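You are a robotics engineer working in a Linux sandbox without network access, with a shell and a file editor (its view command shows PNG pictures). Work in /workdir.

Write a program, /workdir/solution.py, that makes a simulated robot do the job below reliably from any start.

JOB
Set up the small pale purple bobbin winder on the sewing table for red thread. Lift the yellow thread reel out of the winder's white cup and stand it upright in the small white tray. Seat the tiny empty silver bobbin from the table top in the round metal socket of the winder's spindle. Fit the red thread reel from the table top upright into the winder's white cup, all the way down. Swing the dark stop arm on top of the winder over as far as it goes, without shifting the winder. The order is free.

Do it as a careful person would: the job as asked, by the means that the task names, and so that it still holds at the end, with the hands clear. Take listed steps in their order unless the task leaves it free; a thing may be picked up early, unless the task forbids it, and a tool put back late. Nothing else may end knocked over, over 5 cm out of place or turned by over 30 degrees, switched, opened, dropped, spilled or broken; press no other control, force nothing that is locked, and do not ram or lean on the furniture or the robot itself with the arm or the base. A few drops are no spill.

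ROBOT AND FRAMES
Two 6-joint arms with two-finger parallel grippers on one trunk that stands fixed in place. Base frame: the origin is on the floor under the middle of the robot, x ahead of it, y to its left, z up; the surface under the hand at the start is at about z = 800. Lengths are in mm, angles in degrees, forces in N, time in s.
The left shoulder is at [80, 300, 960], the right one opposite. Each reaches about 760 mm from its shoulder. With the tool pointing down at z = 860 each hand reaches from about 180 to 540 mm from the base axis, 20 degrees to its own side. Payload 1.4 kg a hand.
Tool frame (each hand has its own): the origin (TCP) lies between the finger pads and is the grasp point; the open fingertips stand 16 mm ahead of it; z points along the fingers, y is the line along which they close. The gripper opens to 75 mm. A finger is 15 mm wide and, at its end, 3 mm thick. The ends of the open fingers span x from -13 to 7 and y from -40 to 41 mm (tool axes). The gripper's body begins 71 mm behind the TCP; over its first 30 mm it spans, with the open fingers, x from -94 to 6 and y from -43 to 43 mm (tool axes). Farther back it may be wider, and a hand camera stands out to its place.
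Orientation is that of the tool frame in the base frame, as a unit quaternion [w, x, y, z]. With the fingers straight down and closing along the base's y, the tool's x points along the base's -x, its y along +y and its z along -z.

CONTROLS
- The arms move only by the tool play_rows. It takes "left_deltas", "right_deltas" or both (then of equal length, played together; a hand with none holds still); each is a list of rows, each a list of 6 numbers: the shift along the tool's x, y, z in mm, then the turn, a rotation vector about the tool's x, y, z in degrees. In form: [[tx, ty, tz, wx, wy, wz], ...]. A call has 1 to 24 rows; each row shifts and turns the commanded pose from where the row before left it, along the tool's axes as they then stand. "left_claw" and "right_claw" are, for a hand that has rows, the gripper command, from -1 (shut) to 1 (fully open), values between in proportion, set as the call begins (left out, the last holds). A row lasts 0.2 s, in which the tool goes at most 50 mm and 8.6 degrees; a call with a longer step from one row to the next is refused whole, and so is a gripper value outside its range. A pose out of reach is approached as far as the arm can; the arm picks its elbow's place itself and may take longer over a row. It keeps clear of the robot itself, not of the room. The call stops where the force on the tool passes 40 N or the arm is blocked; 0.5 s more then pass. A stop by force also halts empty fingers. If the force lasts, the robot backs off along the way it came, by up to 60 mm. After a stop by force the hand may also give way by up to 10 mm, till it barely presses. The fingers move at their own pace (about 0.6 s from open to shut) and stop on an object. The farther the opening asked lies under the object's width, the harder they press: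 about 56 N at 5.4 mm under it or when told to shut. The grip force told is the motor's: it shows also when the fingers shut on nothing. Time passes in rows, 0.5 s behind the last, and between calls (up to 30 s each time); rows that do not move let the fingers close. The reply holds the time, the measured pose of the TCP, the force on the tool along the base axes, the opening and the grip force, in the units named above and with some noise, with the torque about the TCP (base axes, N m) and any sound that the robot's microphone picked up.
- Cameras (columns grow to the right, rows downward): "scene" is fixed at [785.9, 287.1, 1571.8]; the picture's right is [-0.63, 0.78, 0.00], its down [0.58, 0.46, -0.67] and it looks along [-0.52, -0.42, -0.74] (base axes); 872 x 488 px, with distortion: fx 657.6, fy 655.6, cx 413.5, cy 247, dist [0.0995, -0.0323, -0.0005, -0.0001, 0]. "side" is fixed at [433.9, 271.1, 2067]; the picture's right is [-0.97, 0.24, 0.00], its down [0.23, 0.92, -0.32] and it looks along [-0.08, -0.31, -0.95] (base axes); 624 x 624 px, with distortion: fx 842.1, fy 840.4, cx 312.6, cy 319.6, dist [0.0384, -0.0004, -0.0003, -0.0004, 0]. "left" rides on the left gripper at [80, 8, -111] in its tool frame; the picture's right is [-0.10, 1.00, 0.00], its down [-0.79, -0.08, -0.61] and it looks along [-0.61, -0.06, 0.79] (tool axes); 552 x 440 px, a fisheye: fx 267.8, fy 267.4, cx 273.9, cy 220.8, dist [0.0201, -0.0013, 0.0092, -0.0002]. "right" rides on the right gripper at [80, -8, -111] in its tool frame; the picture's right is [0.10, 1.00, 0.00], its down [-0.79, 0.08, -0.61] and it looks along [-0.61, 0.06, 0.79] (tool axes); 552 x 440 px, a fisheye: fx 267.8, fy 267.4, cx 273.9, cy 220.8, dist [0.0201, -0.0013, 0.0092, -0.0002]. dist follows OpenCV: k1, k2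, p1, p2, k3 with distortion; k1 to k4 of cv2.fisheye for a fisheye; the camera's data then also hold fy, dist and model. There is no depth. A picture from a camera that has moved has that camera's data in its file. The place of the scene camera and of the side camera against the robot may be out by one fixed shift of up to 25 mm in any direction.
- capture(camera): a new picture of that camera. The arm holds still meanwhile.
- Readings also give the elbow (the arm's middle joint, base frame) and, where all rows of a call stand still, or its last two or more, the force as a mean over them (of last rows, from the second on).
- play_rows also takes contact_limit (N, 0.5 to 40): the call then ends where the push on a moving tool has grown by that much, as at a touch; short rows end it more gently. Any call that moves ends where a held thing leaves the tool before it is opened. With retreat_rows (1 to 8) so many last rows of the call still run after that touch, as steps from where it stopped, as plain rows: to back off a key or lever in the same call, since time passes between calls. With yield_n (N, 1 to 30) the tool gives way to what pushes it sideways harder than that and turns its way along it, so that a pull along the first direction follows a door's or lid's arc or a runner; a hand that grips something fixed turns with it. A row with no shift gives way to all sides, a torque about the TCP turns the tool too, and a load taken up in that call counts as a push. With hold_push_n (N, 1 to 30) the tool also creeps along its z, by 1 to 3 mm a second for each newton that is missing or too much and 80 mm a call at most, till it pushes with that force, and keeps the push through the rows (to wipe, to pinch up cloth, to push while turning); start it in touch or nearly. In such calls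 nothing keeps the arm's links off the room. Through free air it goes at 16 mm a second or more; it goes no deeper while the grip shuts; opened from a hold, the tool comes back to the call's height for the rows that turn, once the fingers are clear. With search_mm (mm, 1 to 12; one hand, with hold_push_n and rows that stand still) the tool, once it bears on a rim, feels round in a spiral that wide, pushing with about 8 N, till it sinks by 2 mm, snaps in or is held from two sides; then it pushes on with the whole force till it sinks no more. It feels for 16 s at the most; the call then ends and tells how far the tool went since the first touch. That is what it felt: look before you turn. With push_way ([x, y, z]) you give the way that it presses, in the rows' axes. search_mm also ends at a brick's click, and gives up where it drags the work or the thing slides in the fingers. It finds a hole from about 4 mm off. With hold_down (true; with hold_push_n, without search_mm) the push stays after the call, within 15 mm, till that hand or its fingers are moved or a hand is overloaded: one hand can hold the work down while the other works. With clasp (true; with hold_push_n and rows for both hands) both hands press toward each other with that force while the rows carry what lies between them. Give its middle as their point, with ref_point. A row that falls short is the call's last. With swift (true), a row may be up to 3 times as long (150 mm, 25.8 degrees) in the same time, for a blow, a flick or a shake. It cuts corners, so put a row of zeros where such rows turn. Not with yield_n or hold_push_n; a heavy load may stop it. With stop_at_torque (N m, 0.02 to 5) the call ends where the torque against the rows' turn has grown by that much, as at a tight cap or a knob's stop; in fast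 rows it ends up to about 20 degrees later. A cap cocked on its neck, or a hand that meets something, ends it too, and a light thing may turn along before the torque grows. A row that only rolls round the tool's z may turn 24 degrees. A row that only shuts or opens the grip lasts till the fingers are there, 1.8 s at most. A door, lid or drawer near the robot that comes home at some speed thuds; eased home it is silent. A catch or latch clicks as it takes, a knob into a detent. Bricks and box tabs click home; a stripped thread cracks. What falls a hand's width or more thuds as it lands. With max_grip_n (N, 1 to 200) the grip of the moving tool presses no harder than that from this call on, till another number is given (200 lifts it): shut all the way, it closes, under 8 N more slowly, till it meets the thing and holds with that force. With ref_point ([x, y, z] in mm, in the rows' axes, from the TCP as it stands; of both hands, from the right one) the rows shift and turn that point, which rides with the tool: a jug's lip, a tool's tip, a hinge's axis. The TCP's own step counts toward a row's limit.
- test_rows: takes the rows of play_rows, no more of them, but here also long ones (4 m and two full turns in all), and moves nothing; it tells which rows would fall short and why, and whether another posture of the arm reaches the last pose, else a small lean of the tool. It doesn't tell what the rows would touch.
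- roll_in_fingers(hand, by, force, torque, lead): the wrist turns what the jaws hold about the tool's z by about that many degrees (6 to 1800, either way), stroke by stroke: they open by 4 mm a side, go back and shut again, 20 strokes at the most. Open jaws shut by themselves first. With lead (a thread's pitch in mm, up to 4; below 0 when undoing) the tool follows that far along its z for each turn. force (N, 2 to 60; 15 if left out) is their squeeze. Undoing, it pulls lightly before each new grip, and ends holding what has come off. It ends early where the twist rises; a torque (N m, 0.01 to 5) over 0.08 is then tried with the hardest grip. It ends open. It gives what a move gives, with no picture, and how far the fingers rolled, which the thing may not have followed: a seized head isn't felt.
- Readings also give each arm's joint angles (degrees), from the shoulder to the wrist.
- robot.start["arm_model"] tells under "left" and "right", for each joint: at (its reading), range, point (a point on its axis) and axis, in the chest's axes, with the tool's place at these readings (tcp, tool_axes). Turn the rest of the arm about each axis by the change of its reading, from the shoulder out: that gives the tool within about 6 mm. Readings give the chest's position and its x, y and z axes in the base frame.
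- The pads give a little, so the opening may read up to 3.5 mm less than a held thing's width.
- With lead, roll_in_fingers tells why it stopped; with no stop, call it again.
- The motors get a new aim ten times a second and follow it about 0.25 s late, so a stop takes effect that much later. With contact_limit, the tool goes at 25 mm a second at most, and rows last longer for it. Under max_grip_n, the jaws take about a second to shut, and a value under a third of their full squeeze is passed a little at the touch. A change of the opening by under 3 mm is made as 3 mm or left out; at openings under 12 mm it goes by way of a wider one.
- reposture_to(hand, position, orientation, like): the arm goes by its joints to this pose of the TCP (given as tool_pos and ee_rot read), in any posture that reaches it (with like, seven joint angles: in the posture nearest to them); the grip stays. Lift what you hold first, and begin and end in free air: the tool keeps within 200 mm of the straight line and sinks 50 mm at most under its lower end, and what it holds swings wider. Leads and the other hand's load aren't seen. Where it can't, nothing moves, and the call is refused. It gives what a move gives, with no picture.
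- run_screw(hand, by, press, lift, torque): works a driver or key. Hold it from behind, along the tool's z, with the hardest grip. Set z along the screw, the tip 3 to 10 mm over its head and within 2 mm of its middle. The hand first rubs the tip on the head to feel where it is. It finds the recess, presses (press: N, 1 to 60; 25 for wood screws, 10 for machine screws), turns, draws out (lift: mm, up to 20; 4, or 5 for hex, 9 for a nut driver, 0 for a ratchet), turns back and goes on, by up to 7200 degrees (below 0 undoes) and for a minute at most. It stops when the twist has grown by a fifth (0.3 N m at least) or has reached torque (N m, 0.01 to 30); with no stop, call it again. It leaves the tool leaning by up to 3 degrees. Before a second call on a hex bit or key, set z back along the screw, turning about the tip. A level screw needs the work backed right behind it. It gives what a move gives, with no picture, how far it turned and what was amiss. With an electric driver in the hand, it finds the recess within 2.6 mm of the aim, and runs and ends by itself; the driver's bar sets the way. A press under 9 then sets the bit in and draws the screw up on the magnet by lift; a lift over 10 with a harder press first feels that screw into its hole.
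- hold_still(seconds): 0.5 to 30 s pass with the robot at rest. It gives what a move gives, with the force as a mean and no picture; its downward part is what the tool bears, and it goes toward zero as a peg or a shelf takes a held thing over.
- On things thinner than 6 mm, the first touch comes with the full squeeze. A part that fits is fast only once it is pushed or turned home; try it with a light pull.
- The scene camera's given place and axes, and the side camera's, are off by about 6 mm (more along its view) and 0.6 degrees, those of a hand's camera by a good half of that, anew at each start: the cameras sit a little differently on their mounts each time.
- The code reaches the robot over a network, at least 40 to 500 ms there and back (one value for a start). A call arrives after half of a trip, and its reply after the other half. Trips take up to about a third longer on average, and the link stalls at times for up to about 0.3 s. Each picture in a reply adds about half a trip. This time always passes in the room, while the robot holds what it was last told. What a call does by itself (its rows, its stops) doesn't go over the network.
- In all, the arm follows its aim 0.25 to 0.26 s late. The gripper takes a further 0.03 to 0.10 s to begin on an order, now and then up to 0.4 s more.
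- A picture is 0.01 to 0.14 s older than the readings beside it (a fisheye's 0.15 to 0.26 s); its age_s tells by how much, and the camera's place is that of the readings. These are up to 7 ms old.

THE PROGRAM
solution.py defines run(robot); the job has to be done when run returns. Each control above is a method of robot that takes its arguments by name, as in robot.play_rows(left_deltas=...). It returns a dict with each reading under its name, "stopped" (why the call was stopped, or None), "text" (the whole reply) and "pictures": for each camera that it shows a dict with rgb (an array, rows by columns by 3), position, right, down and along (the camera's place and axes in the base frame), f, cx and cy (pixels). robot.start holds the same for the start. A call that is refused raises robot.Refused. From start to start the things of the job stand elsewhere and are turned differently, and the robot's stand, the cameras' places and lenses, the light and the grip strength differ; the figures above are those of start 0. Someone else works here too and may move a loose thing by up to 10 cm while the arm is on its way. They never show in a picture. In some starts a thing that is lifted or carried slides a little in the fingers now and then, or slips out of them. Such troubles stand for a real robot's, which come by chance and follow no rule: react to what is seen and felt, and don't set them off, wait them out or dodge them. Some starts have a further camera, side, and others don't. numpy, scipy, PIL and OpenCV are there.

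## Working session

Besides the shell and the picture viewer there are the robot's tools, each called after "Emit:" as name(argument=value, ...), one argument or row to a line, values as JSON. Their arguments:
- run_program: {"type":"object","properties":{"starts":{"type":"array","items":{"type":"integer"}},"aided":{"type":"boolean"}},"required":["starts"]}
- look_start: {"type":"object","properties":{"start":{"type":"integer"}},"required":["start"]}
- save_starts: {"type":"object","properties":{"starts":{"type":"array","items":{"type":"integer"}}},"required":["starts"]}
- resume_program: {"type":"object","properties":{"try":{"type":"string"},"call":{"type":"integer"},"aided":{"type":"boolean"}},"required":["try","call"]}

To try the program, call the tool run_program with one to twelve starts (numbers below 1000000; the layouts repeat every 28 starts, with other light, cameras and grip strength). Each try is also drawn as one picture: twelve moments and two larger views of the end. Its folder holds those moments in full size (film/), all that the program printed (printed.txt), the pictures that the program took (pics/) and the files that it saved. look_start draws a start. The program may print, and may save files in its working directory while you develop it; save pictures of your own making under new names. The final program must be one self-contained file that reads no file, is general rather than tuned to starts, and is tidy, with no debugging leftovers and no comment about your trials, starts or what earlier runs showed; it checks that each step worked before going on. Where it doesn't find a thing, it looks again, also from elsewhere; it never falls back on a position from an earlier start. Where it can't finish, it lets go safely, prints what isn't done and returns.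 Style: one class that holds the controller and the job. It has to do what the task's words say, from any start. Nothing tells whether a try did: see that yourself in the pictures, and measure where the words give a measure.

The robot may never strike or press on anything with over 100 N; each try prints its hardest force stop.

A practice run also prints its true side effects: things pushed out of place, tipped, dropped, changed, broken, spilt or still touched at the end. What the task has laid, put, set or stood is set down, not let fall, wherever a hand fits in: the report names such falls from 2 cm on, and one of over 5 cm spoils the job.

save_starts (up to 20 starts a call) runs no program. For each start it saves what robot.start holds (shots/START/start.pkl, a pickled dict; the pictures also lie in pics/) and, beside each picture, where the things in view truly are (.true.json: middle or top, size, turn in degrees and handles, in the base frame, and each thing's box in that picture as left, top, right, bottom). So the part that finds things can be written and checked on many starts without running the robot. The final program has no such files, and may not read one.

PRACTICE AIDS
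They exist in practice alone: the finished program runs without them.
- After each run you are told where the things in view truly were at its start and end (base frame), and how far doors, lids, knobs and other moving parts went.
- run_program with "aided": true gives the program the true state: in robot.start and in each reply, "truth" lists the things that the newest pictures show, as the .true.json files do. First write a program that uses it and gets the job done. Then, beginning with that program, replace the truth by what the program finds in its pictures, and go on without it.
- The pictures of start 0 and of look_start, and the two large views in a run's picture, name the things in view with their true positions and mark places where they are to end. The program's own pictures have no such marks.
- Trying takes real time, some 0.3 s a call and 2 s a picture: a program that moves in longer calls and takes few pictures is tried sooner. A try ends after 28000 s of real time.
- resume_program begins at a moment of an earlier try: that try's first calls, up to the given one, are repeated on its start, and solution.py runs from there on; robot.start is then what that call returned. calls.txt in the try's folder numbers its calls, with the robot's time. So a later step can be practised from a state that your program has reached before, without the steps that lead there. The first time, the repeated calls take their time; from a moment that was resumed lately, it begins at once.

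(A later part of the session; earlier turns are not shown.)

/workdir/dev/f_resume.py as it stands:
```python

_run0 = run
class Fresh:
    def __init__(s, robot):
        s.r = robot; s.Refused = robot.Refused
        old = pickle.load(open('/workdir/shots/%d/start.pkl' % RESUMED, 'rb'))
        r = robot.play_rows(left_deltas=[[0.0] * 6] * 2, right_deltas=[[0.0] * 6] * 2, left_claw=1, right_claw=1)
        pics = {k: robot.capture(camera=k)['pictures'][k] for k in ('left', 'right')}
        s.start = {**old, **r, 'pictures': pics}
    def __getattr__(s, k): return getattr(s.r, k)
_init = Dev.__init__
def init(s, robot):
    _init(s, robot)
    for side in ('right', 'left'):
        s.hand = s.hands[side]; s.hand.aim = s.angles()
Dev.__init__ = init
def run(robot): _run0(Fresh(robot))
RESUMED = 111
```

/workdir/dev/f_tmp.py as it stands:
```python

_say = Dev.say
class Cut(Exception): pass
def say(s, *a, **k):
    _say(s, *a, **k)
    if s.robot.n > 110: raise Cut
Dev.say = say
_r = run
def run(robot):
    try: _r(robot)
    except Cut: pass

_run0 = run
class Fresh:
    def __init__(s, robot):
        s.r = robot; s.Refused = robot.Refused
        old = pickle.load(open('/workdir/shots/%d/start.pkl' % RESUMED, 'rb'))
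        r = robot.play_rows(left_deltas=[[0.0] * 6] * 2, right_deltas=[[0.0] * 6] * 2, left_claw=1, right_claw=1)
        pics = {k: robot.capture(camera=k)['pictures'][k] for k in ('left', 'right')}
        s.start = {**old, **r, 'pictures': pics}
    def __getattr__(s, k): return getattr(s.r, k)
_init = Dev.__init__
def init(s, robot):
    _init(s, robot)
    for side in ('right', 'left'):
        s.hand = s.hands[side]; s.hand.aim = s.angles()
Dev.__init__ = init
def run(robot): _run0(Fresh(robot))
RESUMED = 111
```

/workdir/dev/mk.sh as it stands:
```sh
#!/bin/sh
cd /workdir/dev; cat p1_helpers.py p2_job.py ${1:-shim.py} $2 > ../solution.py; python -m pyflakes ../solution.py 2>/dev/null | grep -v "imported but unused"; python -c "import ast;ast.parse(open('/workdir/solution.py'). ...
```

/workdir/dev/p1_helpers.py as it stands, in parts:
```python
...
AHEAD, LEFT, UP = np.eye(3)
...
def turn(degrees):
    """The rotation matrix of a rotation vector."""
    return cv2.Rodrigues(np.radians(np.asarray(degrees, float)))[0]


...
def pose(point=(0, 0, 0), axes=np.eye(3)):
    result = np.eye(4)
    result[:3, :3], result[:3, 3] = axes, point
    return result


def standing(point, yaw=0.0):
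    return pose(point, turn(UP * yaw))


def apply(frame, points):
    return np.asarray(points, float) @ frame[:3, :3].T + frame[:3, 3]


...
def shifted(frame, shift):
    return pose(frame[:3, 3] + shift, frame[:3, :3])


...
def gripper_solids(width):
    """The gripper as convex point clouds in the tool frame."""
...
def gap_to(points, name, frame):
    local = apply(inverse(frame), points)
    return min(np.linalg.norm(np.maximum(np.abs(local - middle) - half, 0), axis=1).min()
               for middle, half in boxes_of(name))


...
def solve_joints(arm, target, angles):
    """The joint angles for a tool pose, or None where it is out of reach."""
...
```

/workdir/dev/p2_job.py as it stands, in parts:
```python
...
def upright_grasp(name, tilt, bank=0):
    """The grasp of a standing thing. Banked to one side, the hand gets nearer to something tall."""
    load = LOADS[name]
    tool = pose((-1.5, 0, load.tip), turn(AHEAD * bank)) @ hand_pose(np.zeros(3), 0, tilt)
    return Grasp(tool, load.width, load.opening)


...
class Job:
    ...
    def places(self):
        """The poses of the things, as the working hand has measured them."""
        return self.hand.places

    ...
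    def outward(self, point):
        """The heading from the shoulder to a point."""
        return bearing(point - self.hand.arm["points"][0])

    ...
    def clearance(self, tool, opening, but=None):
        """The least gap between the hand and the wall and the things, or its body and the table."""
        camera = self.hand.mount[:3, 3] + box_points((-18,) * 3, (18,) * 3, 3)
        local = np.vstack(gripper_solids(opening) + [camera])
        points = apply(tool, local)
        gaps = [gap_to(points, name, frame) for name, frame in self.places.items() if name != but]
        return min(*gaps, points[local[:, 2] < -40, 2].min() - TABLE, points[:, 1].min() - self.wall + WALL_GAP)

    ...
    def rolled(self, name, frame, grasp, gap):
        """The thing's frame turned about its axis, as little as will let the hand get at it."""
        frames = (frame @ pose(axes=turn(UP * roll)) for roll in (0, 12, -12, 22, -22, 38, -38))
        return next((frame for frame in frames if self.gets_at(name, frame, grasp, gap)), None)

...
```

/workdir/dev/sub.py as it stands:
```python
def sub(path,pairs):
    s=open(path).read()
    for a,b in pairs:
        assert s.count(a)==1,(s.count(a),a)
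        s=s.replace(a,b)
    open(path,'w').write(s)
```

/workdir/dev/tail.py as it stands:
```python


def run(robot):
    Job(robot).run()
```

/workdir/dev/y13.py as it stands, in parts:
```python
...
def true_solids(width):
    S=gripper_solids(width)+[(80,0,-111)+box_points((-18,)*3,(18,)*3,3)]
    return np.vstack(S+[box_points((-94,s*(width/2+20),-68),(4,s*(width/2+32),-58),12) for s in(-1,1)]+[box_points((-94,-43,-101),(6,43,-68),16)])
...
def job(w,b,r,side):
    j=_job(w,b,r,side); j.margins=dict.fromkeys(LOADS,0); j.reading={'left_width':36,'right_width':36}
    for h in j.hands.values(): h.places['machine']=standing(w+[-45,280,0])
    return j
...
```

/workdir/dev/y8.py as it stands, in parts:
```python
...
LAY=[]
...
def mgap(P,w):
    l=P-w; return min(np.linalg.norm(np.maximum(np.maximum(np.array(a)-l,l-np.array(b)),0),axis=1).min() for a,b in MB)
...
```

```bash
cd /workdir/dev; cat > y14.py <<'E'
exec(open('y13.py').read().split("if __name__")[0])
w,_,r=LAY[27]; b=np.array([621,108,800.]); print(w)
for side in('right','left'):
    j=job(w,b,r,side); j.places['bobbin']=standing(b,j.outward(b)); out=[]
    for tilt,bank,roll in itertools.product((20,26,32,38,44,50,57,64,70),(0,5,-5,10,-10,15,-15,20,-20),range(-60,61,6)):
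        g=upright_grasp('bobbin',tilt,bank); f=j.places['bobbin']@pose(axes=turn(UP*roll)); T=f@g.tool
        seed=np.array([j.outward(T[:3,3]),40,70,40,90,0])
        if any(solve_joints(j.hand.arm,shifted(T,UP*z),seed) is None for z in (0,45)): continue
        P=np.vstack(gripper_solids(36))
        low=apply(T,P)[:,2].min()-800
        out.append((tilt,bank,roll,j.clearance(T,36,'bobbin'),gap_to(apply(shifted(T,UP*45),P),'machine',j.places['machine']),low,min(mgap(apply(shifted(T,UP*z),true_solids(36)),w) for z in (0,20,45))))
    out=np.array(out); print(side,len(out))
    if len(out): print(out[np.argsort(-np.minimum(out[:,3],out[:,4]))][:25].round(1))
E
OMP_NUM_THREADS=1 python y14.py
```

```text
Traceback (most recent call last):
  File "/workdir/dev/y14.py", line 1, in <module>
    exec(open('y13.py').read().split("if __name__")[0])
    ~~~~^^^^^^^^^^^^^^^^^^^^^^^^^^^^^^^^^^^^^^^^^^^^^^^
  File "<string>", line 1
    exec(open('y8.py').read().split("
                                    ^
SyntaxError: unterminated string literal (detected at line 1)
```

```bash
cd /workdir/dev; sed -i '1s/.*/exec(open("y13.py").read().split("\\nif __name__")[0])/' y14.py; OMP_NUM_THREADS=1 python y14.py
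```

```text
[580. -90. 800.]
right 377
[[ 50.   10.  -18.    1.7   0.    2.7   0. ]
 [ 50.   10.  -12.    1.7   0.    2.7   0.7]
 [ 50.   10.   -6.    1.7   0.    2.7   1.6]
 [ 50.  -10.    6.    0.    7.8   2.7   9.6]
 [ 50.  -10.   12.    0.    8.4   2.7  10.9]
 [ 50.  -10.   18.    0.    9.1   2.7  12.2]
 [ 50.  -15.   24.    0.    8.4   0.9  13. ]
 [ 50.  -15.    6.    0.    5.7   0.9   9. ]
 [ 50.  -15.   30.    0.    9.8   0.9  14.4]
 [ 50.  -15.   12.    0.    6.4   0.9  10.3]
 [ 50.  -15.   18.    0.    7.3   0.9  11.7]
 [ 50.  -20.    6.    0.    6.   -0.8   6.5]
 [ 50.  -20.   12.    0.    6.6  -0.8   9. ]
 [ 50.  -20.   18.    0.    7.5  -0.8  10.5]
 [ 50.  -20.   30.    0.   10.3  -0.8  12.4]
 [ 50.  -20.   42.    0.   13.8  -0.8  12.9]
 [ 50.  -20.   24.    0.    8.7  -0.8  12.2]
 [ 50.  -20.   36.    0.   12.   -0.8  12.7]
 [ 50.   15.  -24.   -0.4   0.    0.9   1.4]
 [ 50.   15.  -18.   -0.4   0.    0.9   1.8]
 [ 50.   15.  -12.   -0.4   0.    0.9   2.3]
 [ 50.   15.   -6.   -0.4   0.8   0.9   2.9]
 [ 50.   15.  -30.   -0.4   0.    0.9   1.1]
 [ 50.   20.  -30.   -2.4   9.8  -0.8  11.4]
 [ 50.   20.   -6.   -2.4  11.2  -0.8  10.2]]
left 1178
[[ 38.   20.   12.   12.4  10.8  -0.8  13.8]
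 [ 32.   20.    6.   11.8   9.7  -0.8  14.3]
 [ 44.   20.   18.   14.    9.4  -0.8  11.9]
 [ 44.   20.   12.    9.3   9.9  -0.8  12.3]
 [ 38.   20.   18.   16.3   8.9  -0.8  12.2]
 [ 38.   20.    6.    8.9  10.2  -0.8  13.6]
 [ 44.   20.   24.   15.    8.3  -0.8  10.5]
 [ 32.   20.    0.    8.1   7.8  -0.8  10.6]
 [ 44.   20.   30.   15.    7.2  -0.8   9. ]
 [ 38.   20.    0.    5.7   8.   -0.8  10.5]
 [ 44.   20.    6.    5.    8.1  -0.8  10. ]
 [ 50.    0.   60.    4.3   5.6   6.3   7.5]
 [ 50.    0.   54.    4.    4.    6.3   2.3]
 [ 32.   20.   -6.    3.6   3.6  -0.8   5.7]
 [ 20.   20.  -30.    3.5   3.5  -0.8   8.5]
 [ 50.    5.   54.    3.4   5.8   4.5   5.1]
 [ 50.    5.   48.    3.4   4.8   4.5   3.7]
 [ 38.   20.   -6.    2.7   3.3  -0.8   6. ]
 [ 50.    5.   42.    3.4   2.4   4.5   2.5]
 [ 26.   20.  -12.    2.4   2.4  -0.8   6.8]
 [ 32.   15.    6.    6.4   2.3   0.9   5.1]
 [ 32.   15.    0.    2.2   2.2   0.9   3.9]
 [ 50.   -5.   60.    2.1   8.2   4.5   7.5]
 [ 50.   -5.   48.    2.1   3.3   4.5   0. ]
 [ 50.   -5.   54.    2.1   7.6   4.5   2.3]]
```

```bash
cd /workdir/dev; python - <<'E'
from sub import sub
sub('p2_job.py',[("for roll in (0, 12, -12, 22, -22, 38, -38))","for roll in (0, 12, -12, 22, -22, 38, -38, 58, -58))")])
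E
OMP_NUM_THREADS=1 python y13.py; cat f_cut.py f_resume.py | sed 's/n > 190/n > 150/' > f_tmp.py; ./mk.sh shim.py f_tmp.py; ls ../shots | tr '\n' ' '
```

```text
[np.int64(413), np.int64(36), np.int64(1)] hit 6 27 948.1459815718938
[[  0.   6.  50. 948. 587. 124.  47.   6. -16.]
 [  1.   0.  44. 949. 653.  63. -10.   4. -10.]
 [  0.   6.  50. 948. 583. 124.  47.   6.  -8.]
 [  1.   5.  51. 948. 586. 125.  28.   5.   0.]
 [  0.   6.  50. 948. 623.  94.  27.   6. -25.]
 [  0.   1.  50. 948. 628.  83.  26.   1. -17.]
 [  2.  99.   0. 999. 630. 124.   0.   0.   0.]
 [  0.   5.  50. 948. 624.  92.  27.   5. -25.]
 [  1.   7.  44. 949. 655.  42. -23.   9.  -9.]
 [  1.   0.  38. 950. 646.  56. -11.   4. -28.]
 [  1.   0.  39. 950. 634.  82.  -8.   0. -10.]
 [  1.   6.  50. 948. 621. 108.  39.   6. -28.]
 [  1.   2.  50. 948. 624. 111.  39.   2. -28.]
 [  1.   6.  50. 948. 618. 111.  39.   6. -19.]
 [  1.   2.  50. 948. 621. 114.  40.   2. -19.]]
[[  1.   6.  50. 948. 621. 108.  39.   6. -28.]
 [  1.   2.  50. 948. 624. 111.  39.   2. -28.]
 [  1.   6.  50. 948. 618. 111.  39.   6. -19.]
 [  1.   2.  50. 948. 621. 114.  40.   2. -19.]]
right 0.9177777777777778 left 0.08 none 0.0022222222222222222 true gap<4 0.013333333333333334 <10 0.06
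0 1 10 11 111 12 13 14 15 16 17 18 19 2 20 21 22 23 24 25 26 27 28 29 3 30 31 32 33 34 35 36 37 38 39 4 5 6 7 8 9 
```

Emit:
resume_program(
  try="029_start111",
  call=29,
  aided=true,
)

```text
start 111: the program ran to its end; ended at 250 s after 156 calls; force stops 0; side effects: thread reel is still touched; picture: runs/033_start111/film.png
truly, at the start (base frame, mm): thread reel middle [590.0, -35.0, 883.0], turned 90.0 degrees; bobbin tray top [420.0, -110.0, 803.0], turned 90.0 degrees; empty bobbin middle [547.0, 45.0, 806.0], turned -93.0 degrees; winder spindle top [590.0, -110.0, 858.0], turned -90.0 degrees; thread reel middle [512.0, -254.0, 828.0], turned -147.0 degrees; winder reel cup top [590.0, -35.0, 855.0], turned -90.0 degrees; bobbin winder stop arm middle [580.0, -153.0, 867.0], turned to 0.0 degrees (shut 0.0, open 25.0); sewing machine power switch middle [535.0, 190.0, 832.0], turned to -0.0 degrees (shut 0.0, open 24.0); wound bobbin middle [575.0, 350.0, 866.0], turned 90.0 degrees; bobbin winder power switch middle [520.0, -145.0, 829.0], turned to -0.0 degrees (shut 0.0, open 24.0); bobbin tray middle [420.0, -110.0, 807.0], turned 90.0 degrees; sewing machine stitch dial middle [590.0, 210.0, 940.0], turned to -60.0 degrees (shut -60.0, open 60.0); sewing machine middle [642.0, 378.0, 953.0], turned -90.0 degrees; sewing machine speed dial middle [590.0, 205.0, 1040.0], turned to -60.0 degrees (shut -60.0, open 60.0); bobbin winder spindle middle [590.0, -110.0, 858.0], turned to -0.0 degrees (shut 0.0, open 360.0); sewing machine start key middle [598.0, 480.0, 975.0], slid to -0.0 (shut 0.0, open 3.0)
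truly, at the end (base frame, mm): thread reel middle [426.0, -106.0, 832.0], turned 92.0 degrees; bobbin tray top [420.0, -110.0, 803.0], turned 90.0 degrees; empty bobbin middle [590.0, -110.0, 864.0], turned 168.0 degrees; winder spindle top [590.0, -110.0, 858.0], turned -98.0 degrees; thread reel middle [512.0, -254.0, 828.0], turned -147.0 degrees; winder reel cup top [590.0, -35.0, 855.0], turned -90.0 degrees; bobbin winder stop arm middle [580.0, -153.0, 867.0], turned to 0.0 degrees (shut 0.0, open 25.0); bobbin tray middle [420.0, -110.0, 807.0], turned 90.0 degrees; bobbin winder power switch middle [520.0, -145.0, 829.0], turned to -0.0 degrees (shut 0.0, open 24.0); bobbin winder middle [580.0, -90.0, 834.0], turned -90.0 degrees; bobbin winder spindle middle [590.0, -110.0, 858.0], turned to -8.1 degrees (shut 0.0, open 360.0); sewing machine start key middle [598.0, 480.0, 975.0], slid to -0.0 (shut 0.0, open 3.0); wound bobbin middle [575.0, 350.0, 866.0], turned 90.0 degrees; sewing machine power switch middle [535.0, 190.0, 832.0], turned to -0.0 degrees (shut 0.0, open 24.0); bobbin winder cord middle [762.0, -156.0, 826.0]; sewing machine needle bar middle [638.0, 480.0, 917.0], slid to -0.0 (shut 0.0, open 18.0)
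truly, parts that move: bobbin winder stop arm turns from 0 (shut) to 25 (open) degrees: 0 at the start, 0 to 0 on the way, 0 at the end; sewing machine power switch turns from 0 (shut) to 24 (open) degrees: -0 at the start, -0 to -0 on the way, -0 at the end; bobbin winder power switch turns from 0 (shut) to 24 (open) degrees: -0 at the start, -0 to -0 on the way, -0 at the end; sewing machine stitch dial turns from -60 (shut) to 60 (open) degrees: -60 at the start, -60 to -60 on the way, -60 at the end; sewing machine speed dial turns from -60 (shut) to 60 (open) degrees: -60 at the start, -60 to -60 on the way, -60 at the end; bobbin winder spindle turns from 0 (shut) to 360 (open) degrees: -0 at the start, -10.1 to -0 on the way, -8.1 at the end; sewing machine start key slides from 0 (shut) to 3 (open) mm: -0 at the start, -0 to -0 on the way, -0 at the end; sewing machine needle bar slides from 0 (shut) to 18 (open) mm: -0 at the start, -0 to -0 on the way, -0 at the end
```

```bash
cd /workdir; cp dev/p1_helpers.py dev/p1_v033.py; cp dev/p2_job.py dev/p2_v033.py; cat runs/033_start111/say.txt | cut -c1-200 | head -90
```

```text
[18 v5 t69] spot yellow none
[18 v5 t69] spot yellow none
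[18 v5 t69] spot yellow [586.5 -33.7 854.9] lean 0 0.9 43 363
[18 v5 t69] spot yellow [587.4 -32.2 854.9] lean 0 0.88 42 364
[18 v5 t69] spot yellow [588.1 -34.3 855.4] lean 0 0.92 44 288
[18 v5 t69] spot tray [ 419.3 -111.4  799.1] lean 0 0.66 42 370
[18 v5 t69] spot tray none
[18 v5 t69] spot tray [ 418.9 -106.8  798.9] lean 0 0.77 49 303
[18 v5 t69] spot tray [ 417.5 -106.2  799.2] lean 0 0.88 45 306
[18 v5 t69] spot tray none
[18 v5 t69] spot red [ 506.7 -256.5  799.6] lean 0 0.68 50 370
[18 v5 t69] spot red [ 508.8 -251.8  799.8] lean 0 0.82 61 340
[18 v5 t69] spot red [ 509.3 -251.1  799.7] lean 0 0.76 56 341
[18 v5 t69] spot red [ 508.8 -250.7  799.9] lean 0 0.91 39 384
[18 v5 t69] spot red [ 508.6 -251.2  799.8] lean 0 0.78 39 238
[18 v5 t69] spot bobbin none
[18 v5 t69] spot bobbin [616.3 106.1 800. ] lean 0 0.87 55 537
[18 v5 t69] spot bobbin [617.8 108.5 800. ] lean 0 0.89 54 486
[18 v5 t69] spot bobbin [618.5 110.7 800. ] lean 0 0.94 47 464
[18 v5 t69] spot bobbin none
[18 v5 t69] spot machine [531.  181.3 799.8] lean 0 0.88 72 624
[18 v5 t69] spot machine [532.6 188.6 800. ] lean 0 0.96 64 557
[18 v5 t69] spot machine [533.8 191.7 799.9] lean 0 0.93 66 500
[18 v5 t69] spot machine [534.  193.4 800. ] lean 0 1.0 70 458
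[18 v5 t69] spot machine [538.3 197.6 800. ] lean 0 0.9 72 453
[18 v5 t69] cal True [-0.  -0.   0.4  0.7 -0.7 -0.9] -436.0
[18 v5 t69] > free_hand
[18 v5 t69] < free_hand None
[18 v5 t69] plan bobbin right None
[18 v5 t69] > fetch bobbin
[45 v14 t117] spot yellow [569.7 -31.3 854.9] lean 0 0.85 41 509
[45 v14 t117] spot yellow none
[45 v14 t117] spot yellow [574.1 -39.2 854.9] lean 0 0.79 38 391
[45 v14 t117] spot yellow none
[45 v14 t117] spot yellow none
[45 v14 t117] spot yellow none
[45 v14 t117] spot yellow none
[45 v14 t117] spot yellow [575.1 -38.3 855. ] lean 0 0.94 45 309
[45 v14 t117] spot tray none
[45 v14 t117] spot tray [ 404.8 -114.2  799.2] lean 0 0.89 57 463
[45 v14 t117] spot tray [ 405.1 -117.2  799. ] lean 0 1.0 64 411
[45 v14 t117] spot tray [ 405.9 -117.3  799.2] lean 0 0.76 44 365
[45 v14 t117] spot tray [ 406.8 -115.5  799.4] lean 0 0.95 61 352
[45 v14 t117] spot tray [ 402.8 -117.6  799.8] lean 0 0.87 33 446
[45 v14 t117] spot tray [ 406.6 -119.6  799.5] lean 0 0.94 60 374
[45 v14 t117] spot tray [ 406.9 -116.1  799.4] lean 0 0.97 62 272
[45 v14 t117] spot red [ 492.4 -248.2  799.7] lean 0 0.96 67 659
[45 v14 t117] spot red [ 494.6 -255.5  799.7] lean 0 0.88 65 597
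[45 v14 t117] spot red [ 496.3 -259.7  799.8] lean 0 0.91 67 538
[45 v14 t117] spot red [ 495.8 -260.   800. ] lean 0 0.95 37 486
[45 v14 t117] spot red [ 499.6 -258.5  800. ] lean 0 0.91 67 493
[45 v14 t117] spot red [ 493.6 -258.6  800. ] lean 0 0.96 45 589
[45 v14 t117] spot red [ 497.2 -264.2  800.2] lean 0 0.95 70 521
[45 v14 t117] spot red [ 499.8 -261.3  800. ] lean 0 0.95 70 398
[45 v14 t117] spot bobbin none
[45 v14 t117] spot bobbin none
[45 v14 t117] spot bobbin [604.9 103.1 799.9] lean 0 0.88 46 399
[45 v14 t117] spot bobbin [603.8 102.2 800. ] lean 0 0.98 56 414
[45 v14 t117] spot bobbin [607.2 106.4 799.9] lean 0 1.0 61 310
[45 v14 t117] spot bobbin none
[45 v14 t117] spot bobbin [602.6 101.5 800. ] lean 0 0.85 55 442
[45 v14 t117] spot bobbin [603.7 102.6 800. ] lean 0 0.95 58 370
[45 v14 t117] spot machine none
[45 v14 t117] spot machine [520.6 187.4 800. ] lean 0 0.72 62 355
[45 v14 t117] spot machine [520.8 185.6 800. ] lean 0 0.95 56 344
[45 v14 t117] spot machine [520.4 183.9 800. ] lean 0 0.94 65 372
[45 v14 t117] spot machine [522.7 188.4 800. ] lean 0 0.85 56 242
[45 v14 t117] spot machine [519.  185.9 800. ] lean 0 0.9 70 408
[45 v14 t117] spot machine [519.1 183.1 800. ] lean 0 0.91 53 377
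[45 v14 t117] spot machine none
[45 v14 t117] cal True [ 0.   0.8 -0.1  3.9 -0.2  0.4] -436.0
[45 v14 t117] > find bobbin
[47 v15 t125] spot bobbin [603.8 102.4 800. ] lean 0 0.92 56 370
[50 v16 t129] spot bobbin [608.5 106.3 799.9] lean 0 0.93 57 318
[50 v16 t129] track machine True [523.1 188.7 799.9] [ 0.5  0.2 -0.1] (0.75, 56)  
[50 v16 t129] < find bobbin True
[50 v16 t129] > move_out bobbin
[50 v16 t129] resting bobbin False angle 50 [460.4  39.7 806.7] lean 5
[50 v16 t129] > pick bobbin
[54 v17 t137] track bobbin True [608.5 108.  798.5] [-0.   1.7 -1.4] (0.94, 63) lean 0 
[57 v18 t140] track bobbin True [609.  109.4 799. ] [0.7 1.6 0.3] (1.0, 67) lean 0 
[61 v19 t143] track bobbin True [608.7 109.7 798.8] [ 0.3  1.2 -0.2] (0.99, 66) lean 0 
[68 v20 t149] track bobbin True [608.8 109.8 800.5] [0.3 0.9 1.6] (0.99, 66) lean 0 
[70 v20 t153] < pick bobbin True
[70 v20 t153] > free_hand False
[70 v20 t153] resting bobbin False angle 50 [460.4  39.7 806.7] lean 5
[74 v20 t162] > release
[77 v20 t167] < release None
[77 v20 t167] < free_hand None
[77 v20 t167] < move_out bobbin True
```

View /workdir/runs/033_start111/film.png

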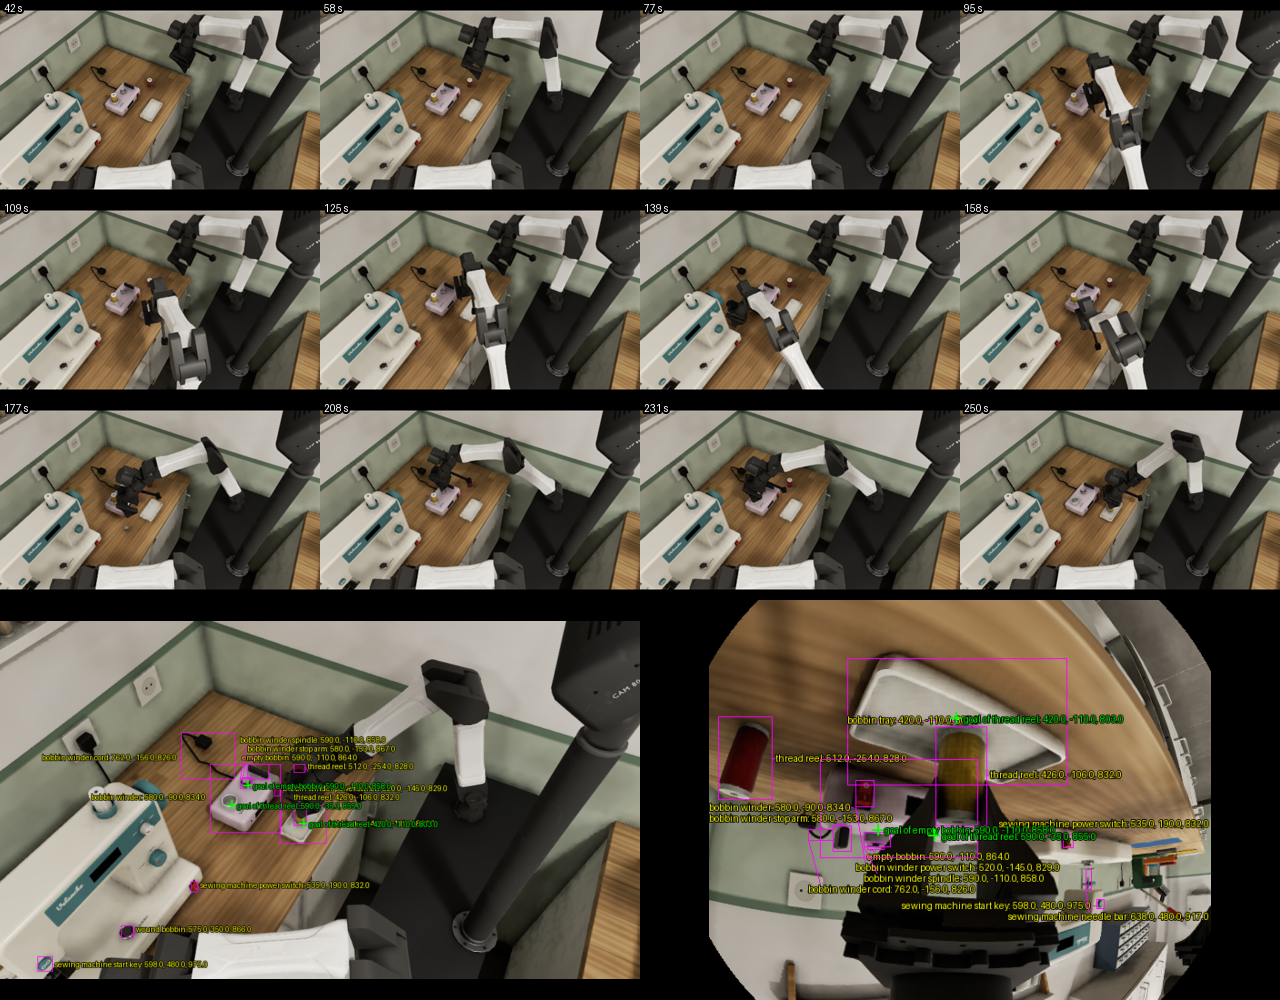

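```bash
cd /workdir/dev; cat tail.py; ./mk.sh tail.py; python chk.py ../solution.py; tail -5 ../solution.py; grep -n "pickle\|open(\|truth\|print" ../solution.py; cp ../solution.py final_v033.py
```

```text
def run(robot):
    Job(robot).run()
unused top {'run'}
unused local adjust_camera {'eye'}
unused methods {'__init__'}
unknown self attrs set()
long []
            print("Not done:", STEPS[step])


def run(robot):
    Job(robot).run()
158:def is_open(view, pixels):
336:    keep = is_open(view, pixels[None])[0]
391:    return shifted(frame, shifts[np.where(is_open(view, pixels), merit, 0.06).mean(1).argmax()])
450:    mask = sample(colour.astype(np.uint8), pixels, 0, cv2.INTER_NEAREST) & is_open(view, pixels)
480:    if unit(apply(inverse(frame), view["eye"][:3, 3]) - UP * REEL_HEIGHT)[2] < 0.3 or not is_open(view, pixels).all():
503:        seen = is_open(view, pixels).astype(np.uint8)
1379:                print("The winder was not found.")
1382:            print("A move was refused:", refusal)
1385:            print("Not done:", STEPS[step])
```

Emit:
run_program(
  starts=[112,113,114,115,116,117,118,119,120,121,122,123],
)

```text
start 112: the program ran to its end; ended at 245 s after 165 calls; force stops 0; side effects: none; picture: runs/034_start112/film.png
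truly, at the start (base frame, mm): thread reel middle [590.0, -35.0, 883.0], turned 90.0 degrees; bobbin tray top [420.0, -110.0, 803.0], turned 90.0 degrees; empty bobbin middle [409.0, 121.0, 806.0], turned 16.0 degrees; winder spindle top [590.0, -110.0, 858.0], turned -90.0 degrees; thread reel middle [495.0, -304.0, 828.0], turned -20.0 degrees; winder reel cup top [590.0, -35.0, 855.0], turned -90.0 degrees; bobbin winder stop arm middle [580.0, -153.0, 867.0], turned to 0.0 degrees (shut 0.0, open 25.0); sewing machine power switch middle [535.0, 190.0, 832.0], turned to -0.0 degrees (shut 0.0, open 24.0); wound bobbin middle [575.0, 350.0, 866.0], turned 90.0 degrees; bobbin winder power switch middle [520.0, -145.0, 829.0], turned to -0.0 degrees (shut 0.0, open 24.0); bobbin tray middle [420.0, -110.0, 807.0], turned 90.0 degrees; sewing machine stitch dial middle [590.0, 210.0, 940.0], turned to -60.0 degrees (shut -60.0, open 60.0); sewing machine middle [642.0, 378.0, 953.0], turned -90.0 degrees; sewing machine speed dial middle [590.0, 205.0, 1040.0], turned to -60.0 degrees (shut -60.0, open 60.0); bobbin winder spindle middle [590.0, -110.0, 858.0], turned to -0.0 degrees (shut 0.0, open 360.0); bobbin winder middle [580.0, -90.0, 834.0], turned -90.0 degrees
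truly, at the end (base frame, mm): thread reel middle [422.0, -108.0, 832.0], turned 92.0 degrees; bobbin tray top [421.0, -110.0, 803.0], turned 90.0 degrees; empty bobbin middle [591.0, -110.0, 864.0], turned -15.0 degrees; winder spindle top [590.0, -110.0, 858.0], turned -92.0 degrees; thread reel middle [588.0, -35.0, 883.0], turned 8.0 degrees; winder reel cup top [590.0, -35.0, 855.0], turned -90.0 degrees; bobbin winder stop arm middle [583.0, -141.0, 867.0], turned to 25.0 degrees (shut 0.0, open 25.0); bobbin tray middle [421.0, -110.0, 807.0], turned 90.0 degrees; bobbin winder power switch middle [520.0, -145.0, 829.0], turned to -0.0 degrees (shut 0.0, open 24.0); sewing machine start key middle [598.0, 480.0, 975.0], slid to -0.0 (shut 0.0, open 3.0); wound bobbin middle [575.0, 350.0, 866.0], turned 90.0 degrees; bobbin winder spindle middle [590.0, -110.0, 858.0], turned to -1.8 degrees (shut 0.0, open 360.0); bobbin winder middle [580.0, -90.0, 834.0], turned -90.0 degrees; sewing machine needle bar middle [638.0, 480.0, 917.0], slid to -0.0 (shut 0.0, open 18.0); sewing machine middle [642.0, 378.0, 953.0], turned -90.0 degrees; sewing machine power switch middle [535.0, 190.0, 832.0], turned to -0.0 degrees (shut 0.0, open 24.0)
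truly, parts that move: bobbin winder stop arm turns from 0 (shut) to 25 (open) degrees: 0 at the start, 0 to 25 on the way, 25 at the end; sewing machine power switch turns from 0 (shut) to 24 (open) degrees: -0 at the start, -0 to -0 on the way, -0 at the end; bobbin winder power switch turns from 0 (shut) to 24 (open) degrees: -0 at the start, -0 to -0 on the way, -0 at the end; sewing machine stitch dial turns from -60 (shut) to 60 (open) degrees: -60 at the start, -60 to -60 on the way, -60 at the end; sewing machine speed dial turns from -60 (shut) to 60 (open) degrees: -60 at the start, -60 to -60 on the way, -60 at the end; bobbin winder spindle turns from 0 (shut) to 360 (open) degrees: -0 at the start, -1.8 to -0 on the way, -1.8 at the end; sewing machine start key slides from 0 (shut) to 3 (open) mm: -0 at the start, -0 to -0 on the way, -0 at the end; sewing machine needle bar slides from 0 (shut) to 18 (open) mm: -0 at the start, -0 to -0 on the way, -0 at the end

start 113: the program ran to its end; ended at 217 s after 179 calls; force stops 0; side effects: none; picture: runs/034_start113/film.png
truly, at the start (base frame, mm): thread reel middle [590.0, -35.0, 883.0], turned 90.0 degrees; bobbin tray top [420.0, -110.0, 803.0], turned 90.0 degrees; empty bobbin middle [562.0, 32.0, 806.0], turned -93.0 degrees; winder spindle top [590.0, -110.0, 858.0], turned -90.0 degrees; thread reel middle [580.0, -342.0, 828.0], turned 19.0 degrees; winder reel cup top [590.0, -35.0, 855.0], turned -90.0 degrees; bobbin winder stop arm middle [580.0, -153.0, 867.0], turned to 0.0 degrees (shut 0.0, open 25.0); sewing machine power switch middle [535.0, 190.0, 832.0], turned to -0.0 degrees (shut 0.0, open 24.0); wound bobbin middle [575.0, 350.0, 866.0],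 turned 90.0 degrees; bobbin winder power switch middle [520.0, -145.0, 829.0], turned to -0.0 degrees (shut 0.0, open 24.0); bobbin tray middle [420.0, -110.0, 807.0], turned 90.0 degrees; sewing machine stitch dial middle [590.0, 210.0, 940.0], turned to -60.0 degrees (shut -60.0, open 60.0); sewing machine middle [642.0, 378.0, 953.0], turned -90.0 degrees; sewing machine speed dial middle [590.0, 205.0, 1040.0], turned to -60.0 degrees (shut -60.0, open 60.0); bobbin winder spindle middle [590.0, -110.0, 858.0], turned to -0.0 degrees (shut 0.0, open 360.0); sewing machine start key middle [598.0, 480.0, 975.0], slid to -0.0 (shut 0.0, open 3.0)
truly, at the end (base frame, mm): thread reel middle [425.0, -107.0, 832.0], turned 92.0 degrees; bobbin tray top [420.0, -110.0, 803.0], turned 90.0 degrees; empty bobbin middle [591.0, -110.0, 864.0], turned -56.0 degrees; winder spindle top [590.0, -110.0, 858.0], turned -74.0 degrees; thread reel middle [589.0, -36.0, 883.0], turned 50.0 degrees; winder reel cup top [590.0, -35.0, 855.0], turned -90.0 degrees; bobbin winder stop arm middle [583.0, -141.0, 867.0], turned to 25.0 degrees (shut 0.0, open 25.0); bobbin tray middle [420.0, -110.0, 807.0], turned 90.0 degrees; bobbin winder power switch middle [520.0, -145.0, 829.0], turned to -0.0 degrees (shut 0.0, open 24.0); sewing machine start key middle [598.0, 480.0, 975.0], slid to -0.0 (shut 0.0, open 3.0); wound bobbin middle [575.0, 350.0, 866.0], turned 90.0 degrees; bobbin winder spindle middle [590.0, -110.0, 858.0], turned to 15.6 degrees (shut 0.0, open 360.0); bobbin winder middle [580.0, -90.0, 834.0], turned -90.0 degrees; sewing machine needle bar middle [638.0, 480.0, 917.0], slid to -0.0 (shut 0.0, open 18.0); sewing machine power switch middle [535.0,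 190.0, 832.0], turned to -0.0 degrees (shut 0.0, open 24.0); sewing machine middle [642.0, 378.0, 953.0], turned -90.0 degrees
truly, parts that move: bobbin winder stop arm turns from 0 (shut) to 25 (open) degrees: 0 at the start, 0 to 25 on the way, 25 at the end; sewing machine power switch turns from 0 (shut) to 24 (open) degrees: -0 at the start, -0 to -0 on the way, -0 at the end; bobbin winder power switch turns from 0 (shut) to 24 (open) degrees: -0 at the start, -0 to -0 on the way, -0 at the end; sewing machine stitch dial turns from -60 (shut) to 60 (open) degrees: -60 at the start, -60 to -60 on the way, -60 at the end; sewing machine speed dial turns from -60 (shut) to 60 (open) degrees: -60 at the start, -60 to -60 on the way, -60 at the end; bobbin winder spindle turns from 0 (shut) to 360 (open) degrees: -0 at the start, -0 to 16 on the way, 15.6 at the end; sewing machine start key slides from 0 (shut) to 3 (open) mm: -0 at the start, -0 to -0 on the way, -0 at the end; sewing machine needle bar slides from 0 (shut) to 18 (open) mm: -0 at the start, -0 to -0 on the way, -0 at the end

start 114: the program ran to its end; ended at 203 s after 177 calls; force stops 0; side effects: none; picture: runs/034_start114/film.png
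truly, at the start (base frame, mm): thread reel middle [590.0, -35.0, 883.0], turned 90.0 degrees; bobbin tray top [420.0, -110.0, 803.0], turned 90.0 degrees; empty bobbin middle [341.0, -16.0, 806.0], turned -133.0 degrees; winder spindle top [590.0, -110.0, 858.0], turned -90.0 degrees; thread reel middle [397.0, -291.0, 828.0], turned -133.0 degrees; winder reel cup top [590.0, -35.0, 855.0], turned -90.0 degrees; bobbin winder stop arm middle [580.0, -153.0, 867.0], turned to 0.0 degrees (shut 0.0, open 25.0); sewing machine power switch middle [535.0, 190.0, 832.0], turned to -0.0 degrees (shut 0.0, open 24.0); wound bobbin middle [575.0, 350.0, 866.0], turned 90.0 degrees; bobbin winder power switch middle [520.0, -145.0, 829.0], turned to -0.0 degrees (shut 0.0, open 24.0); bobbin tray middle [420.0, -110.0, 807.0], turned 90.0 degrees; sewing machine stitch dial middle [590.0, 210.0, 940.0], turned to -60.0 degrees (shut -60.0, open 60.0); sewing machine middle [642.0, 378.0, 953.0], turned -90.0 degrees; sewing machine speed dial middle [590.0, 205.0, 1040.0], turned to -60.0 degrees (shut -60.0, open 60.0); bobbin winder spindle middle [590.0, -110.0, 858.0], turned to -0.0 degrees (shut 0.0, open 360.0); bobbin winder middle [580.0, -90.0, 834.0], turned -90.0 degrees
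truly, at the end (base frame, mm): thread reel middle [425.0, -107.0, 832.0], turned 91.0 degrees; bobbin tray top [420.0, -110.0, 803.0], turned 90.0 degrees; empty bobbin middle [590.0, -110.0, 864.0], turned -158.0 degrees; winder spindle top [590.0, -110.0, 858.0], turned -78.0 degrees; thread reel middle [588.0, -36.0, 883.0], turned -109.0 degrees; winder reel cup top [590.0, -35.0, 855.0], turned -90.0 degrees; bobbin winder stop arm middle [583.0, -141.0, 867.0], turned to 25.0 degrees (shut 0.0, open 25.0); bobbin tray middle [420.0, -110.0, 807.0], turned 90.0 degrees; bobbin winder power switch middle [520.0, -145.0, 829.0], turned to -0.0 degrees (shut 0.0, open 24.0); sewing machine start key middle [598.0, 480.0, 975.0], slid to -0.0 (shut 0.0, open 3.0); wound bobbin middle [575.0, 350.0, 866.0], turned 90.0 degrees; bobbin winder spindle middle [590.0, -110.0, 858.0], turned to 11.5 degrees (shut 0.0, open 360.0); sewing machine needle bar middle [638.0, 480.0, 917.0], slid to -0.0 (shut 0.0, open 18.0); bobbin winder middle [580.0, -90.0, 834.0], turned -90.0 degrees; sewing machine middle [642.0, 378.0, 953.0], turned -90.0 degrees; sewing machine power switch middle [535.0, 190.0, 832.0], turned to -0.0 degrees (shut 0.0, open 24.0)
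truly, parts that move: bobbin winder stop arm turns from 0 (shut) to 25 (open) degrees: 0 at the start, 0 to 25 on the way, 25 at the end; sewing machine power switch turns from 0 (shut) to 24 (open) degrees: -0 at the start, -0 to -0 on the way, -0 at the end; bobbin winder power switch turns from 0 (shut) to 24 (open) degrees: -0 at the start, -0 to -0 on the way, -0 at the end; sewing machine stitch dial turns from -60 (shut) to 60 (open) degrees: -60 at the start, -60 to -60 on the way, -60 at the end; sewing machine speed dial turns from -60 (shut) to 60 (open) degrees: -60 at the start, -60 to -60 on the way, -60 at the end; bobbin winder spindle turns from 0 (shut) to 360 (open) degrees: -0 at the start, -0 to 12.2 on the way, 11.5 at the end; sewing machine start key slides from 0 (shut) to 3 (open) mm: -0 at the start, -0 to -0 on the way, -0 at the end; sewing machine needle bar slides from 0 (shut) to 18 (open) mm: -0 at the start, -0 to -0 on the way, -0 at the end

start 115: the program ran to its end; ended at 188 s after 172 calls; force stops 0; side effects: none; picture: runs/034_start115/film.png
truly, at the start (base frame, mm): thread reel middle [590.0, -35.0, 883.0], turned 90.0 degrees; bobbin tray top [420.0, -110.0, 803.0], turned 90.0 degrees; empty bobbin middle [503.0, 145.0, 806.0], turned 61.0 degrees; winder spindle top [590.0, -110.0, 858.0], turned -90.0 degrees; thread reel middle [345.0, -313.0, 828.0], turned 163.0 degrees; winder reel cup top [590.0, -35.0, 855.0], turned -90.0 degrees; bobbin winder stop arm middle [580.0, -153.0, 867.0], turned to 0.0 degrees (shut 0.0, open 25.0); sewing machine power switch middle [535.0, 190.0, 832.0], turned to -0.0 degrees (shut 0.0, open 24.0); wound bobbin middle [575.0, 350.0, 866.0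], turned 90.0 degrees; bobbin winder power switch middle [520.0, -145.0, 829.0], turned to -0.0 degrees (shut 0.0, open 24.0); bobbin tray middle [420.0, -110.0, 807.0], turned 90.0 degrees; sewing machine stitch dial middle [590.0, 210.0, 940.0], turned to -60.0 degrees (shut -60.0, open 60.0); sewing machine middle [642.0, 378.0, 953.0], turned -90.0 degrees; sewing machine speed dial middle [590.0, 205.0, 1040.0], turned to -60.0 degrees (shut -60.0, open 60.0); bobbin winder spindle middle [590.0, -110.0, 858.0], turned to -0.0 degrees (shut 0.0, open 360.0); bobbin winder middle [580.0, -90.0, 834.0], turned -90.0 degrees
truly, at the end (base frame, mm): thread reel middle [424.0, -107.0, 832.0], turned 91.0 degrees; bobbin tray top [421.0, -110.0, 803.0], turned 90.0 degrees; empty bobbin middle [591.0, -109.0, 864.0], turned 35.0 degrees; winder spindle top [590.0, -110.0, 858.0], turned -100.0 degrees; thread reel middle [590.0, -35.0, 883.0], turned -168.0 degrees; winder reel cup top [590.0, -35.0, 855.0], turned -90.0 degrees; bobbin winder stop arm middle [583.0, -141.0, 867.0], turned to 25.0 degrees (shut 0.0, open 25.0); bobbin tray middle [421.0, -110.0, 807.0], turned 90.0 degrees; bobbin winder power switch middle [520.0, -145.0, 829.0], turned to -0.0 degrees (shut 0.0, open 24.0); wound bobbin middle [575.0, 350.0, 866.0], turned 90.0 degrees; sewing machine start key middle [598.0, 480.0, 975.0], slid to -0.0 (shut 0.0, open 3.0); bobbin winder spindle middle [590.0, -110.0, 858.0], turned to -10.4 degrees (shut 0.0, open 360.0); bobbin winder middle [580.0, -90.0, 834.0], turned -90.0 degrees; sewing machine power switch middle [535.0, 190.0, 832.0], turned to -0.0 degrees (shut 0.0, open 24.0); sewing machine needle bar middle [638.0, 480.0, 917.0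], slid to -0.0 (shut 0.0, open 18.0); sewing machine stitch dial middle [590.0, 210.0, 940.0], turned to -60.0 degrees (shut -60.0, open 60.0)
truly, parts that move: bobbin winder stop arm turns from 0 (shut) to 25 (open) degrees: 0 at the start, 0 to 25 on the way, 25 at the end; sewing machine power switch turns from 0 (shut) to 24 (open) degrees: -0 at the start, -0 to -0 on the way, -0 at the end; bobbin winder power switch turns from 0 (shut) to 24 (open) degrees: -0 at the start, -0 to -0 on the way, -0 at the end; sewing machine stitch dial turns from -60 (shut) to 60 (open) degrees: -60 at the start, -60 to -60 on the way, -60 at the end; sewing machine speed dial turns from -60 (shut) to 60 (open) degrees: -60 at the start, -60 to -60 on the way, -60 at the end; bobbin winder spindle turns from 0 (shut) to 360 (open) degrees: -0 at the start, -11 to -0 on the way, -10.4 at the end; sewing machine start key slides from 0 (shut) to 3 (open) mm: -0 at the start, -0 to -0 on the way, -0 at the end; sewing machine needle bar slides from 0 (shut) to 18 (open) mm: -0 at the start, -0 to -0 on the way, -0 at the end

start 116: the program ran to its end; ended at 210 s after 171 calls; force stops 0; side effects: none; picture: runs/034_start116/film.png
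truly, at the start (base frame, mm): thread reel middle [590.0, -85.0, 883.0], turned 90.0 degrees; bobbin tray top [420.0, -160.0, 803.0], turned 90.0 degrees; empty bobbin middle [347.0, 55.0, 806.0], turned 110.0 degrees; winder spindle top [590.0, -160.0, 858.0], turned -90.0 degrees; thread reel middle [516.0, -437.0, 828.0], turned 26.0 degrees; winder reel cup top [590.0, -85.0, 855.0], turned -90.0 degrees; bobbin winder stop arm middle [580.0, -203.0, 867.0], turned to 0.0 degrees (shut 0.0, open 25.0); bobbin tray middle [420.0, -160.0, 807.0], turned 90.0 degrees; bobbin winder power switch middle [520.0, -195.0, 829.0], turned to -0.0 degrees (shut 0.0, open 24.0); wound bobbin middle [575.0, 300.0, 866.0], turned 90.0 degrees; sewing machine power switch middle [535.0, 140.0, 832.0], turned to -0.0 degrees (shut 0.0, open 24.0); bobbin winder spindle middle [590.0, -160.0, 858.0], turned to -0.0 degrees (shut 0.0, open 360.0); sewing machine stitch dial middle [590.0, 160.0, 940.0], turned to -60.0 degrees (shut -60.0, open 60.0); bobbin winder middle [580.0, -140.0, 834.0], turned -90.0 degrees; sewing machine middle [642.0, 328.0, 953.0], turned -90.0 degrees; sewing machine start key middle [598.0, 430.0, 975.0], slid to -0.0 (shut 0.0, open 3.0)
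truly, at the end (base frame, mm): thread reel middle [424.0, -158.0, 832.0], turned 90.0 degrees; bobbin tray top [420.0, -160.0, 803.0], turned 90.0 degrees; empty bobbin middle [590.0, -160.0, 864.0], turned 75.0 degrees; winder spindle top [590.0, -160.0, 858.0], turned -85.0 degrees; thread reel middle [588.0, -86.0, 883.0], turned 116.0 degrees; winder reel cup top [590.0, -85.0, 855.0], turned -90.0 degrees; bobbin winder stop arm middle [583.0, -191.0, 867.0], turned to 25.0 degrees (shut 0.0, open 25.0); bobbin tray middle [420.0, -160.0, 807.0], turned 90.0 degrees; bobbin winder power switch middle [520.0, -195.0, 829.0], turned to -0.0 degrees (shut 0.0, open 24.0); sewing machine start key middle [598.0, 430.0, 975.0], slid to -0.0 (shut 0.0, open 3.0); bobbin winder spindle middle [590.0, -160.0, 858.0], turned to 5.2 degrees (shut 0.0, open 360.0); bobbin winder middle [580.0, -140.0, 834.0], turned -90.0 degrees; wound bobbin middle [575.0, 300.0, 866.0], turned 90.0 degrees; sewing machine needle bar middle [638.0, 430.0, 917.0], slid to -0.0 (shut 0.0, open 18.0); sewing machine presser foot middle [656.0, 470.0, 914.0], slid to 11.9 (shut 0.0, open 12.0); sewing machine middle [642.0, 328.0, 953.0], turned -90.0 degrees
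truly, parts that move: bobbin winder stop arm turns from 0 (shut) to 25 (open) degrees: 0 at the start, 0 to 25 on the way, 25 at the end; bobbin winder power switch turns from 0 (shut) to 24 (open) degrees: -0 at the start, -0 to -0 on the way, -0 at the end; sewing machine power switch turns from 0 (shut) to 24 (open) degrees: -0 at the start, -0 to -0 on the way, -0 at the end; bobbin winder spindle turns from 0 (shut) to 360 (open) degrees: -0 at the start, -0 to 7.3 on the way, 5.2 at the end; sewing machine stitch dial turns from -60 (shut) to 60 (open) degrees: -60 at the start, -60 to -60 on the way, -60 at the end; sewing machine start key slides from 0 (shut) to 3 (open) mm: -0 at the start, -0 to -0 on the way, -0 at the end; sewing machine needle bar slides from 0 (shut) to 18 (open) mm: -0 at the start, -0 to -0 on the way, -0 at the end; sewing machine presser foot slides from 0 (shut) to 12 (open) mm: 11.9 at the start, 11.9 to 11.9 on the way, 11.9 at the end

start 117: the program ran to its end; ended at 231 s after 202 calls; force stops 0; side effects: none; picture: runs/034_start117/film.png
truly, at the start (base frame, mm): thread reel middle [540.0, -35.0, 883.0], turned 90.0 degrees; bobbin tray top [370.0, -110.0, 803.0], turned 90.0 degrees; empty bobbin middle [440.0, -57.0, 806.0], turned -75.0 degrees; winder spindle top [540.0, -110.0, 858.0], turned -90.0 degrees; thread reel middle [392.0, -244.0, 828.0], turned -64.0 degrees; winder reel cup top [540.0, -35.0, 855.0], turned -90.0 degrees; bobbin winder stop arm middle [530.0, -153.0, 867.0], turned to 0.0 degrees (shut 0.0, open 25.0); wound bobbin middle [525.0, 350.0, 866.0], turned 90.0 degrees; sewing machine power switch middle [485.0, 190.0, 832.0], turned to -0.0 degrees (shut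 0.0, open 24.0); sewing machine stitch dial middle [540.0, 210.0, 940.0], turned to -60.0 degrees (shut -60.0, open 60.0); bobbin winder power switch middle [470.0, -145.0, 829.0], turned to -0.0 degrees (shut 0.0, open 24.0); bobbin tray middle [370.0, -110.0, 807.0], turned 90.0 degrees; sewing machine middle [592.0, 378.0, 953.0], turned -90.0 degrees; sewing machine speed dial middle [540.0, 205.0, 1040.0], turned to -60.0 degrees (shut -60.0, open 60.0); bobbin winder spindle middle [540.0, -110.0, 858.0], turned to -0.0 degrees (shut 0.0, open 360.0); sewing machine start key middle [548.0, 480.0, 975.0], slid to -0.0 (shut 0.0, open 3.0)
truly, at the end (base frame, mm): thread reel middle [379.0, -105.0, 832.0], turned 93.0 degrees; bobbin tray top [373.0, -108.0, 803.0], turned 90.0 degrees; empty bobbin middle [541.0, -110.0, 864.0], turned -86.0 degrees; winder spindle top [540.0, -110.0, 858.0], turned -94.0 degrees; thread reel middle [539.0, -35.0, 883.0], turned -45.0 degrees; winder reel cup top [540.0, -35.0, 855.0], turned -90.0 degrees; bobbin winder stop arm middle [533.0, -141.0, 867.0], turned to 25.0 degrees (shut 0.0, open 25.0); bobbin winder power switch middle [470.0, -145.0, 829.0], turned to -0.0 degrees (shut 0.0, open 24.0); bobbin tray middle [373.0, -108.0, 807.0], turned 90.0 degrees; sewing machine start key middle [548.0, 480.0, 975.0], slid to -0.0 (shut 0.0, open 3.0); wound bobbin middle [525.0, 350.0, 866.0], turned 90.0 degrees; bobbin winder spindle middle [540.0, -110.0, 858.0], turned to -4.0 degrees (shut 0.0, open 360.0); sewing machine needle bar middle [588.0, 480.0, 917.0], slid to -0.0 (shut 0.0, open 18.0); sewing machine middle [592.0, 378.0, 953.0], turned -90.0 degrees; bobbin winder middle [530.0, -90.0, 834.0], turned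 -90.0 degrees; sewing machine stitch dial middle [540.0, 210.0, 940.0], turned to -60.0 degrees (shut -60.0, open 60.0)
truly, parts that move: bobbin winder stop arm turns from 0 (shut) to 25 (open) degrees: 0 at the start, 0 to 25 on the way, 25 at the end; sewing machine power switch turns from 0 (shut) to 24 (open) degrees: -0 at the start, -0 to -0 on the way, -0 at the end; sewing machine stitch dial turns from -60 (shut) to 60 (open) degrees: -60 at the start, -60 to -60 on the way, -60 at the end; bobbin winder power switch turns from 0 (shut) to 24 (open) degrees: -0 at the start, -0 to -0 on the way, -0 at the end; sewing machine speed dial turns from -60 (shut) to 60 (open) degrees: -60 at the start, -60 to -60 on the way, -60 at the end; bobbin winder spindle turns from 0 (shut) to 360 (open) degrees: -0 at the start, -4 to -0 on the way, -4 at the end; sewing machine start key slides from 0 (shut) to 3 (open) mm: -0 at the start, -0 to -0 on the way, -0 at the end; sewing machine needle bar slides from 0 (shut) to 18 (open) mm: -0 at the start, -0 to -0 on the way, -0 at the end

start 118: the program ran to its end; ended at 251 s after 202 calls; force stops 0; side effects: none; picture: runs/034_start118/film.png
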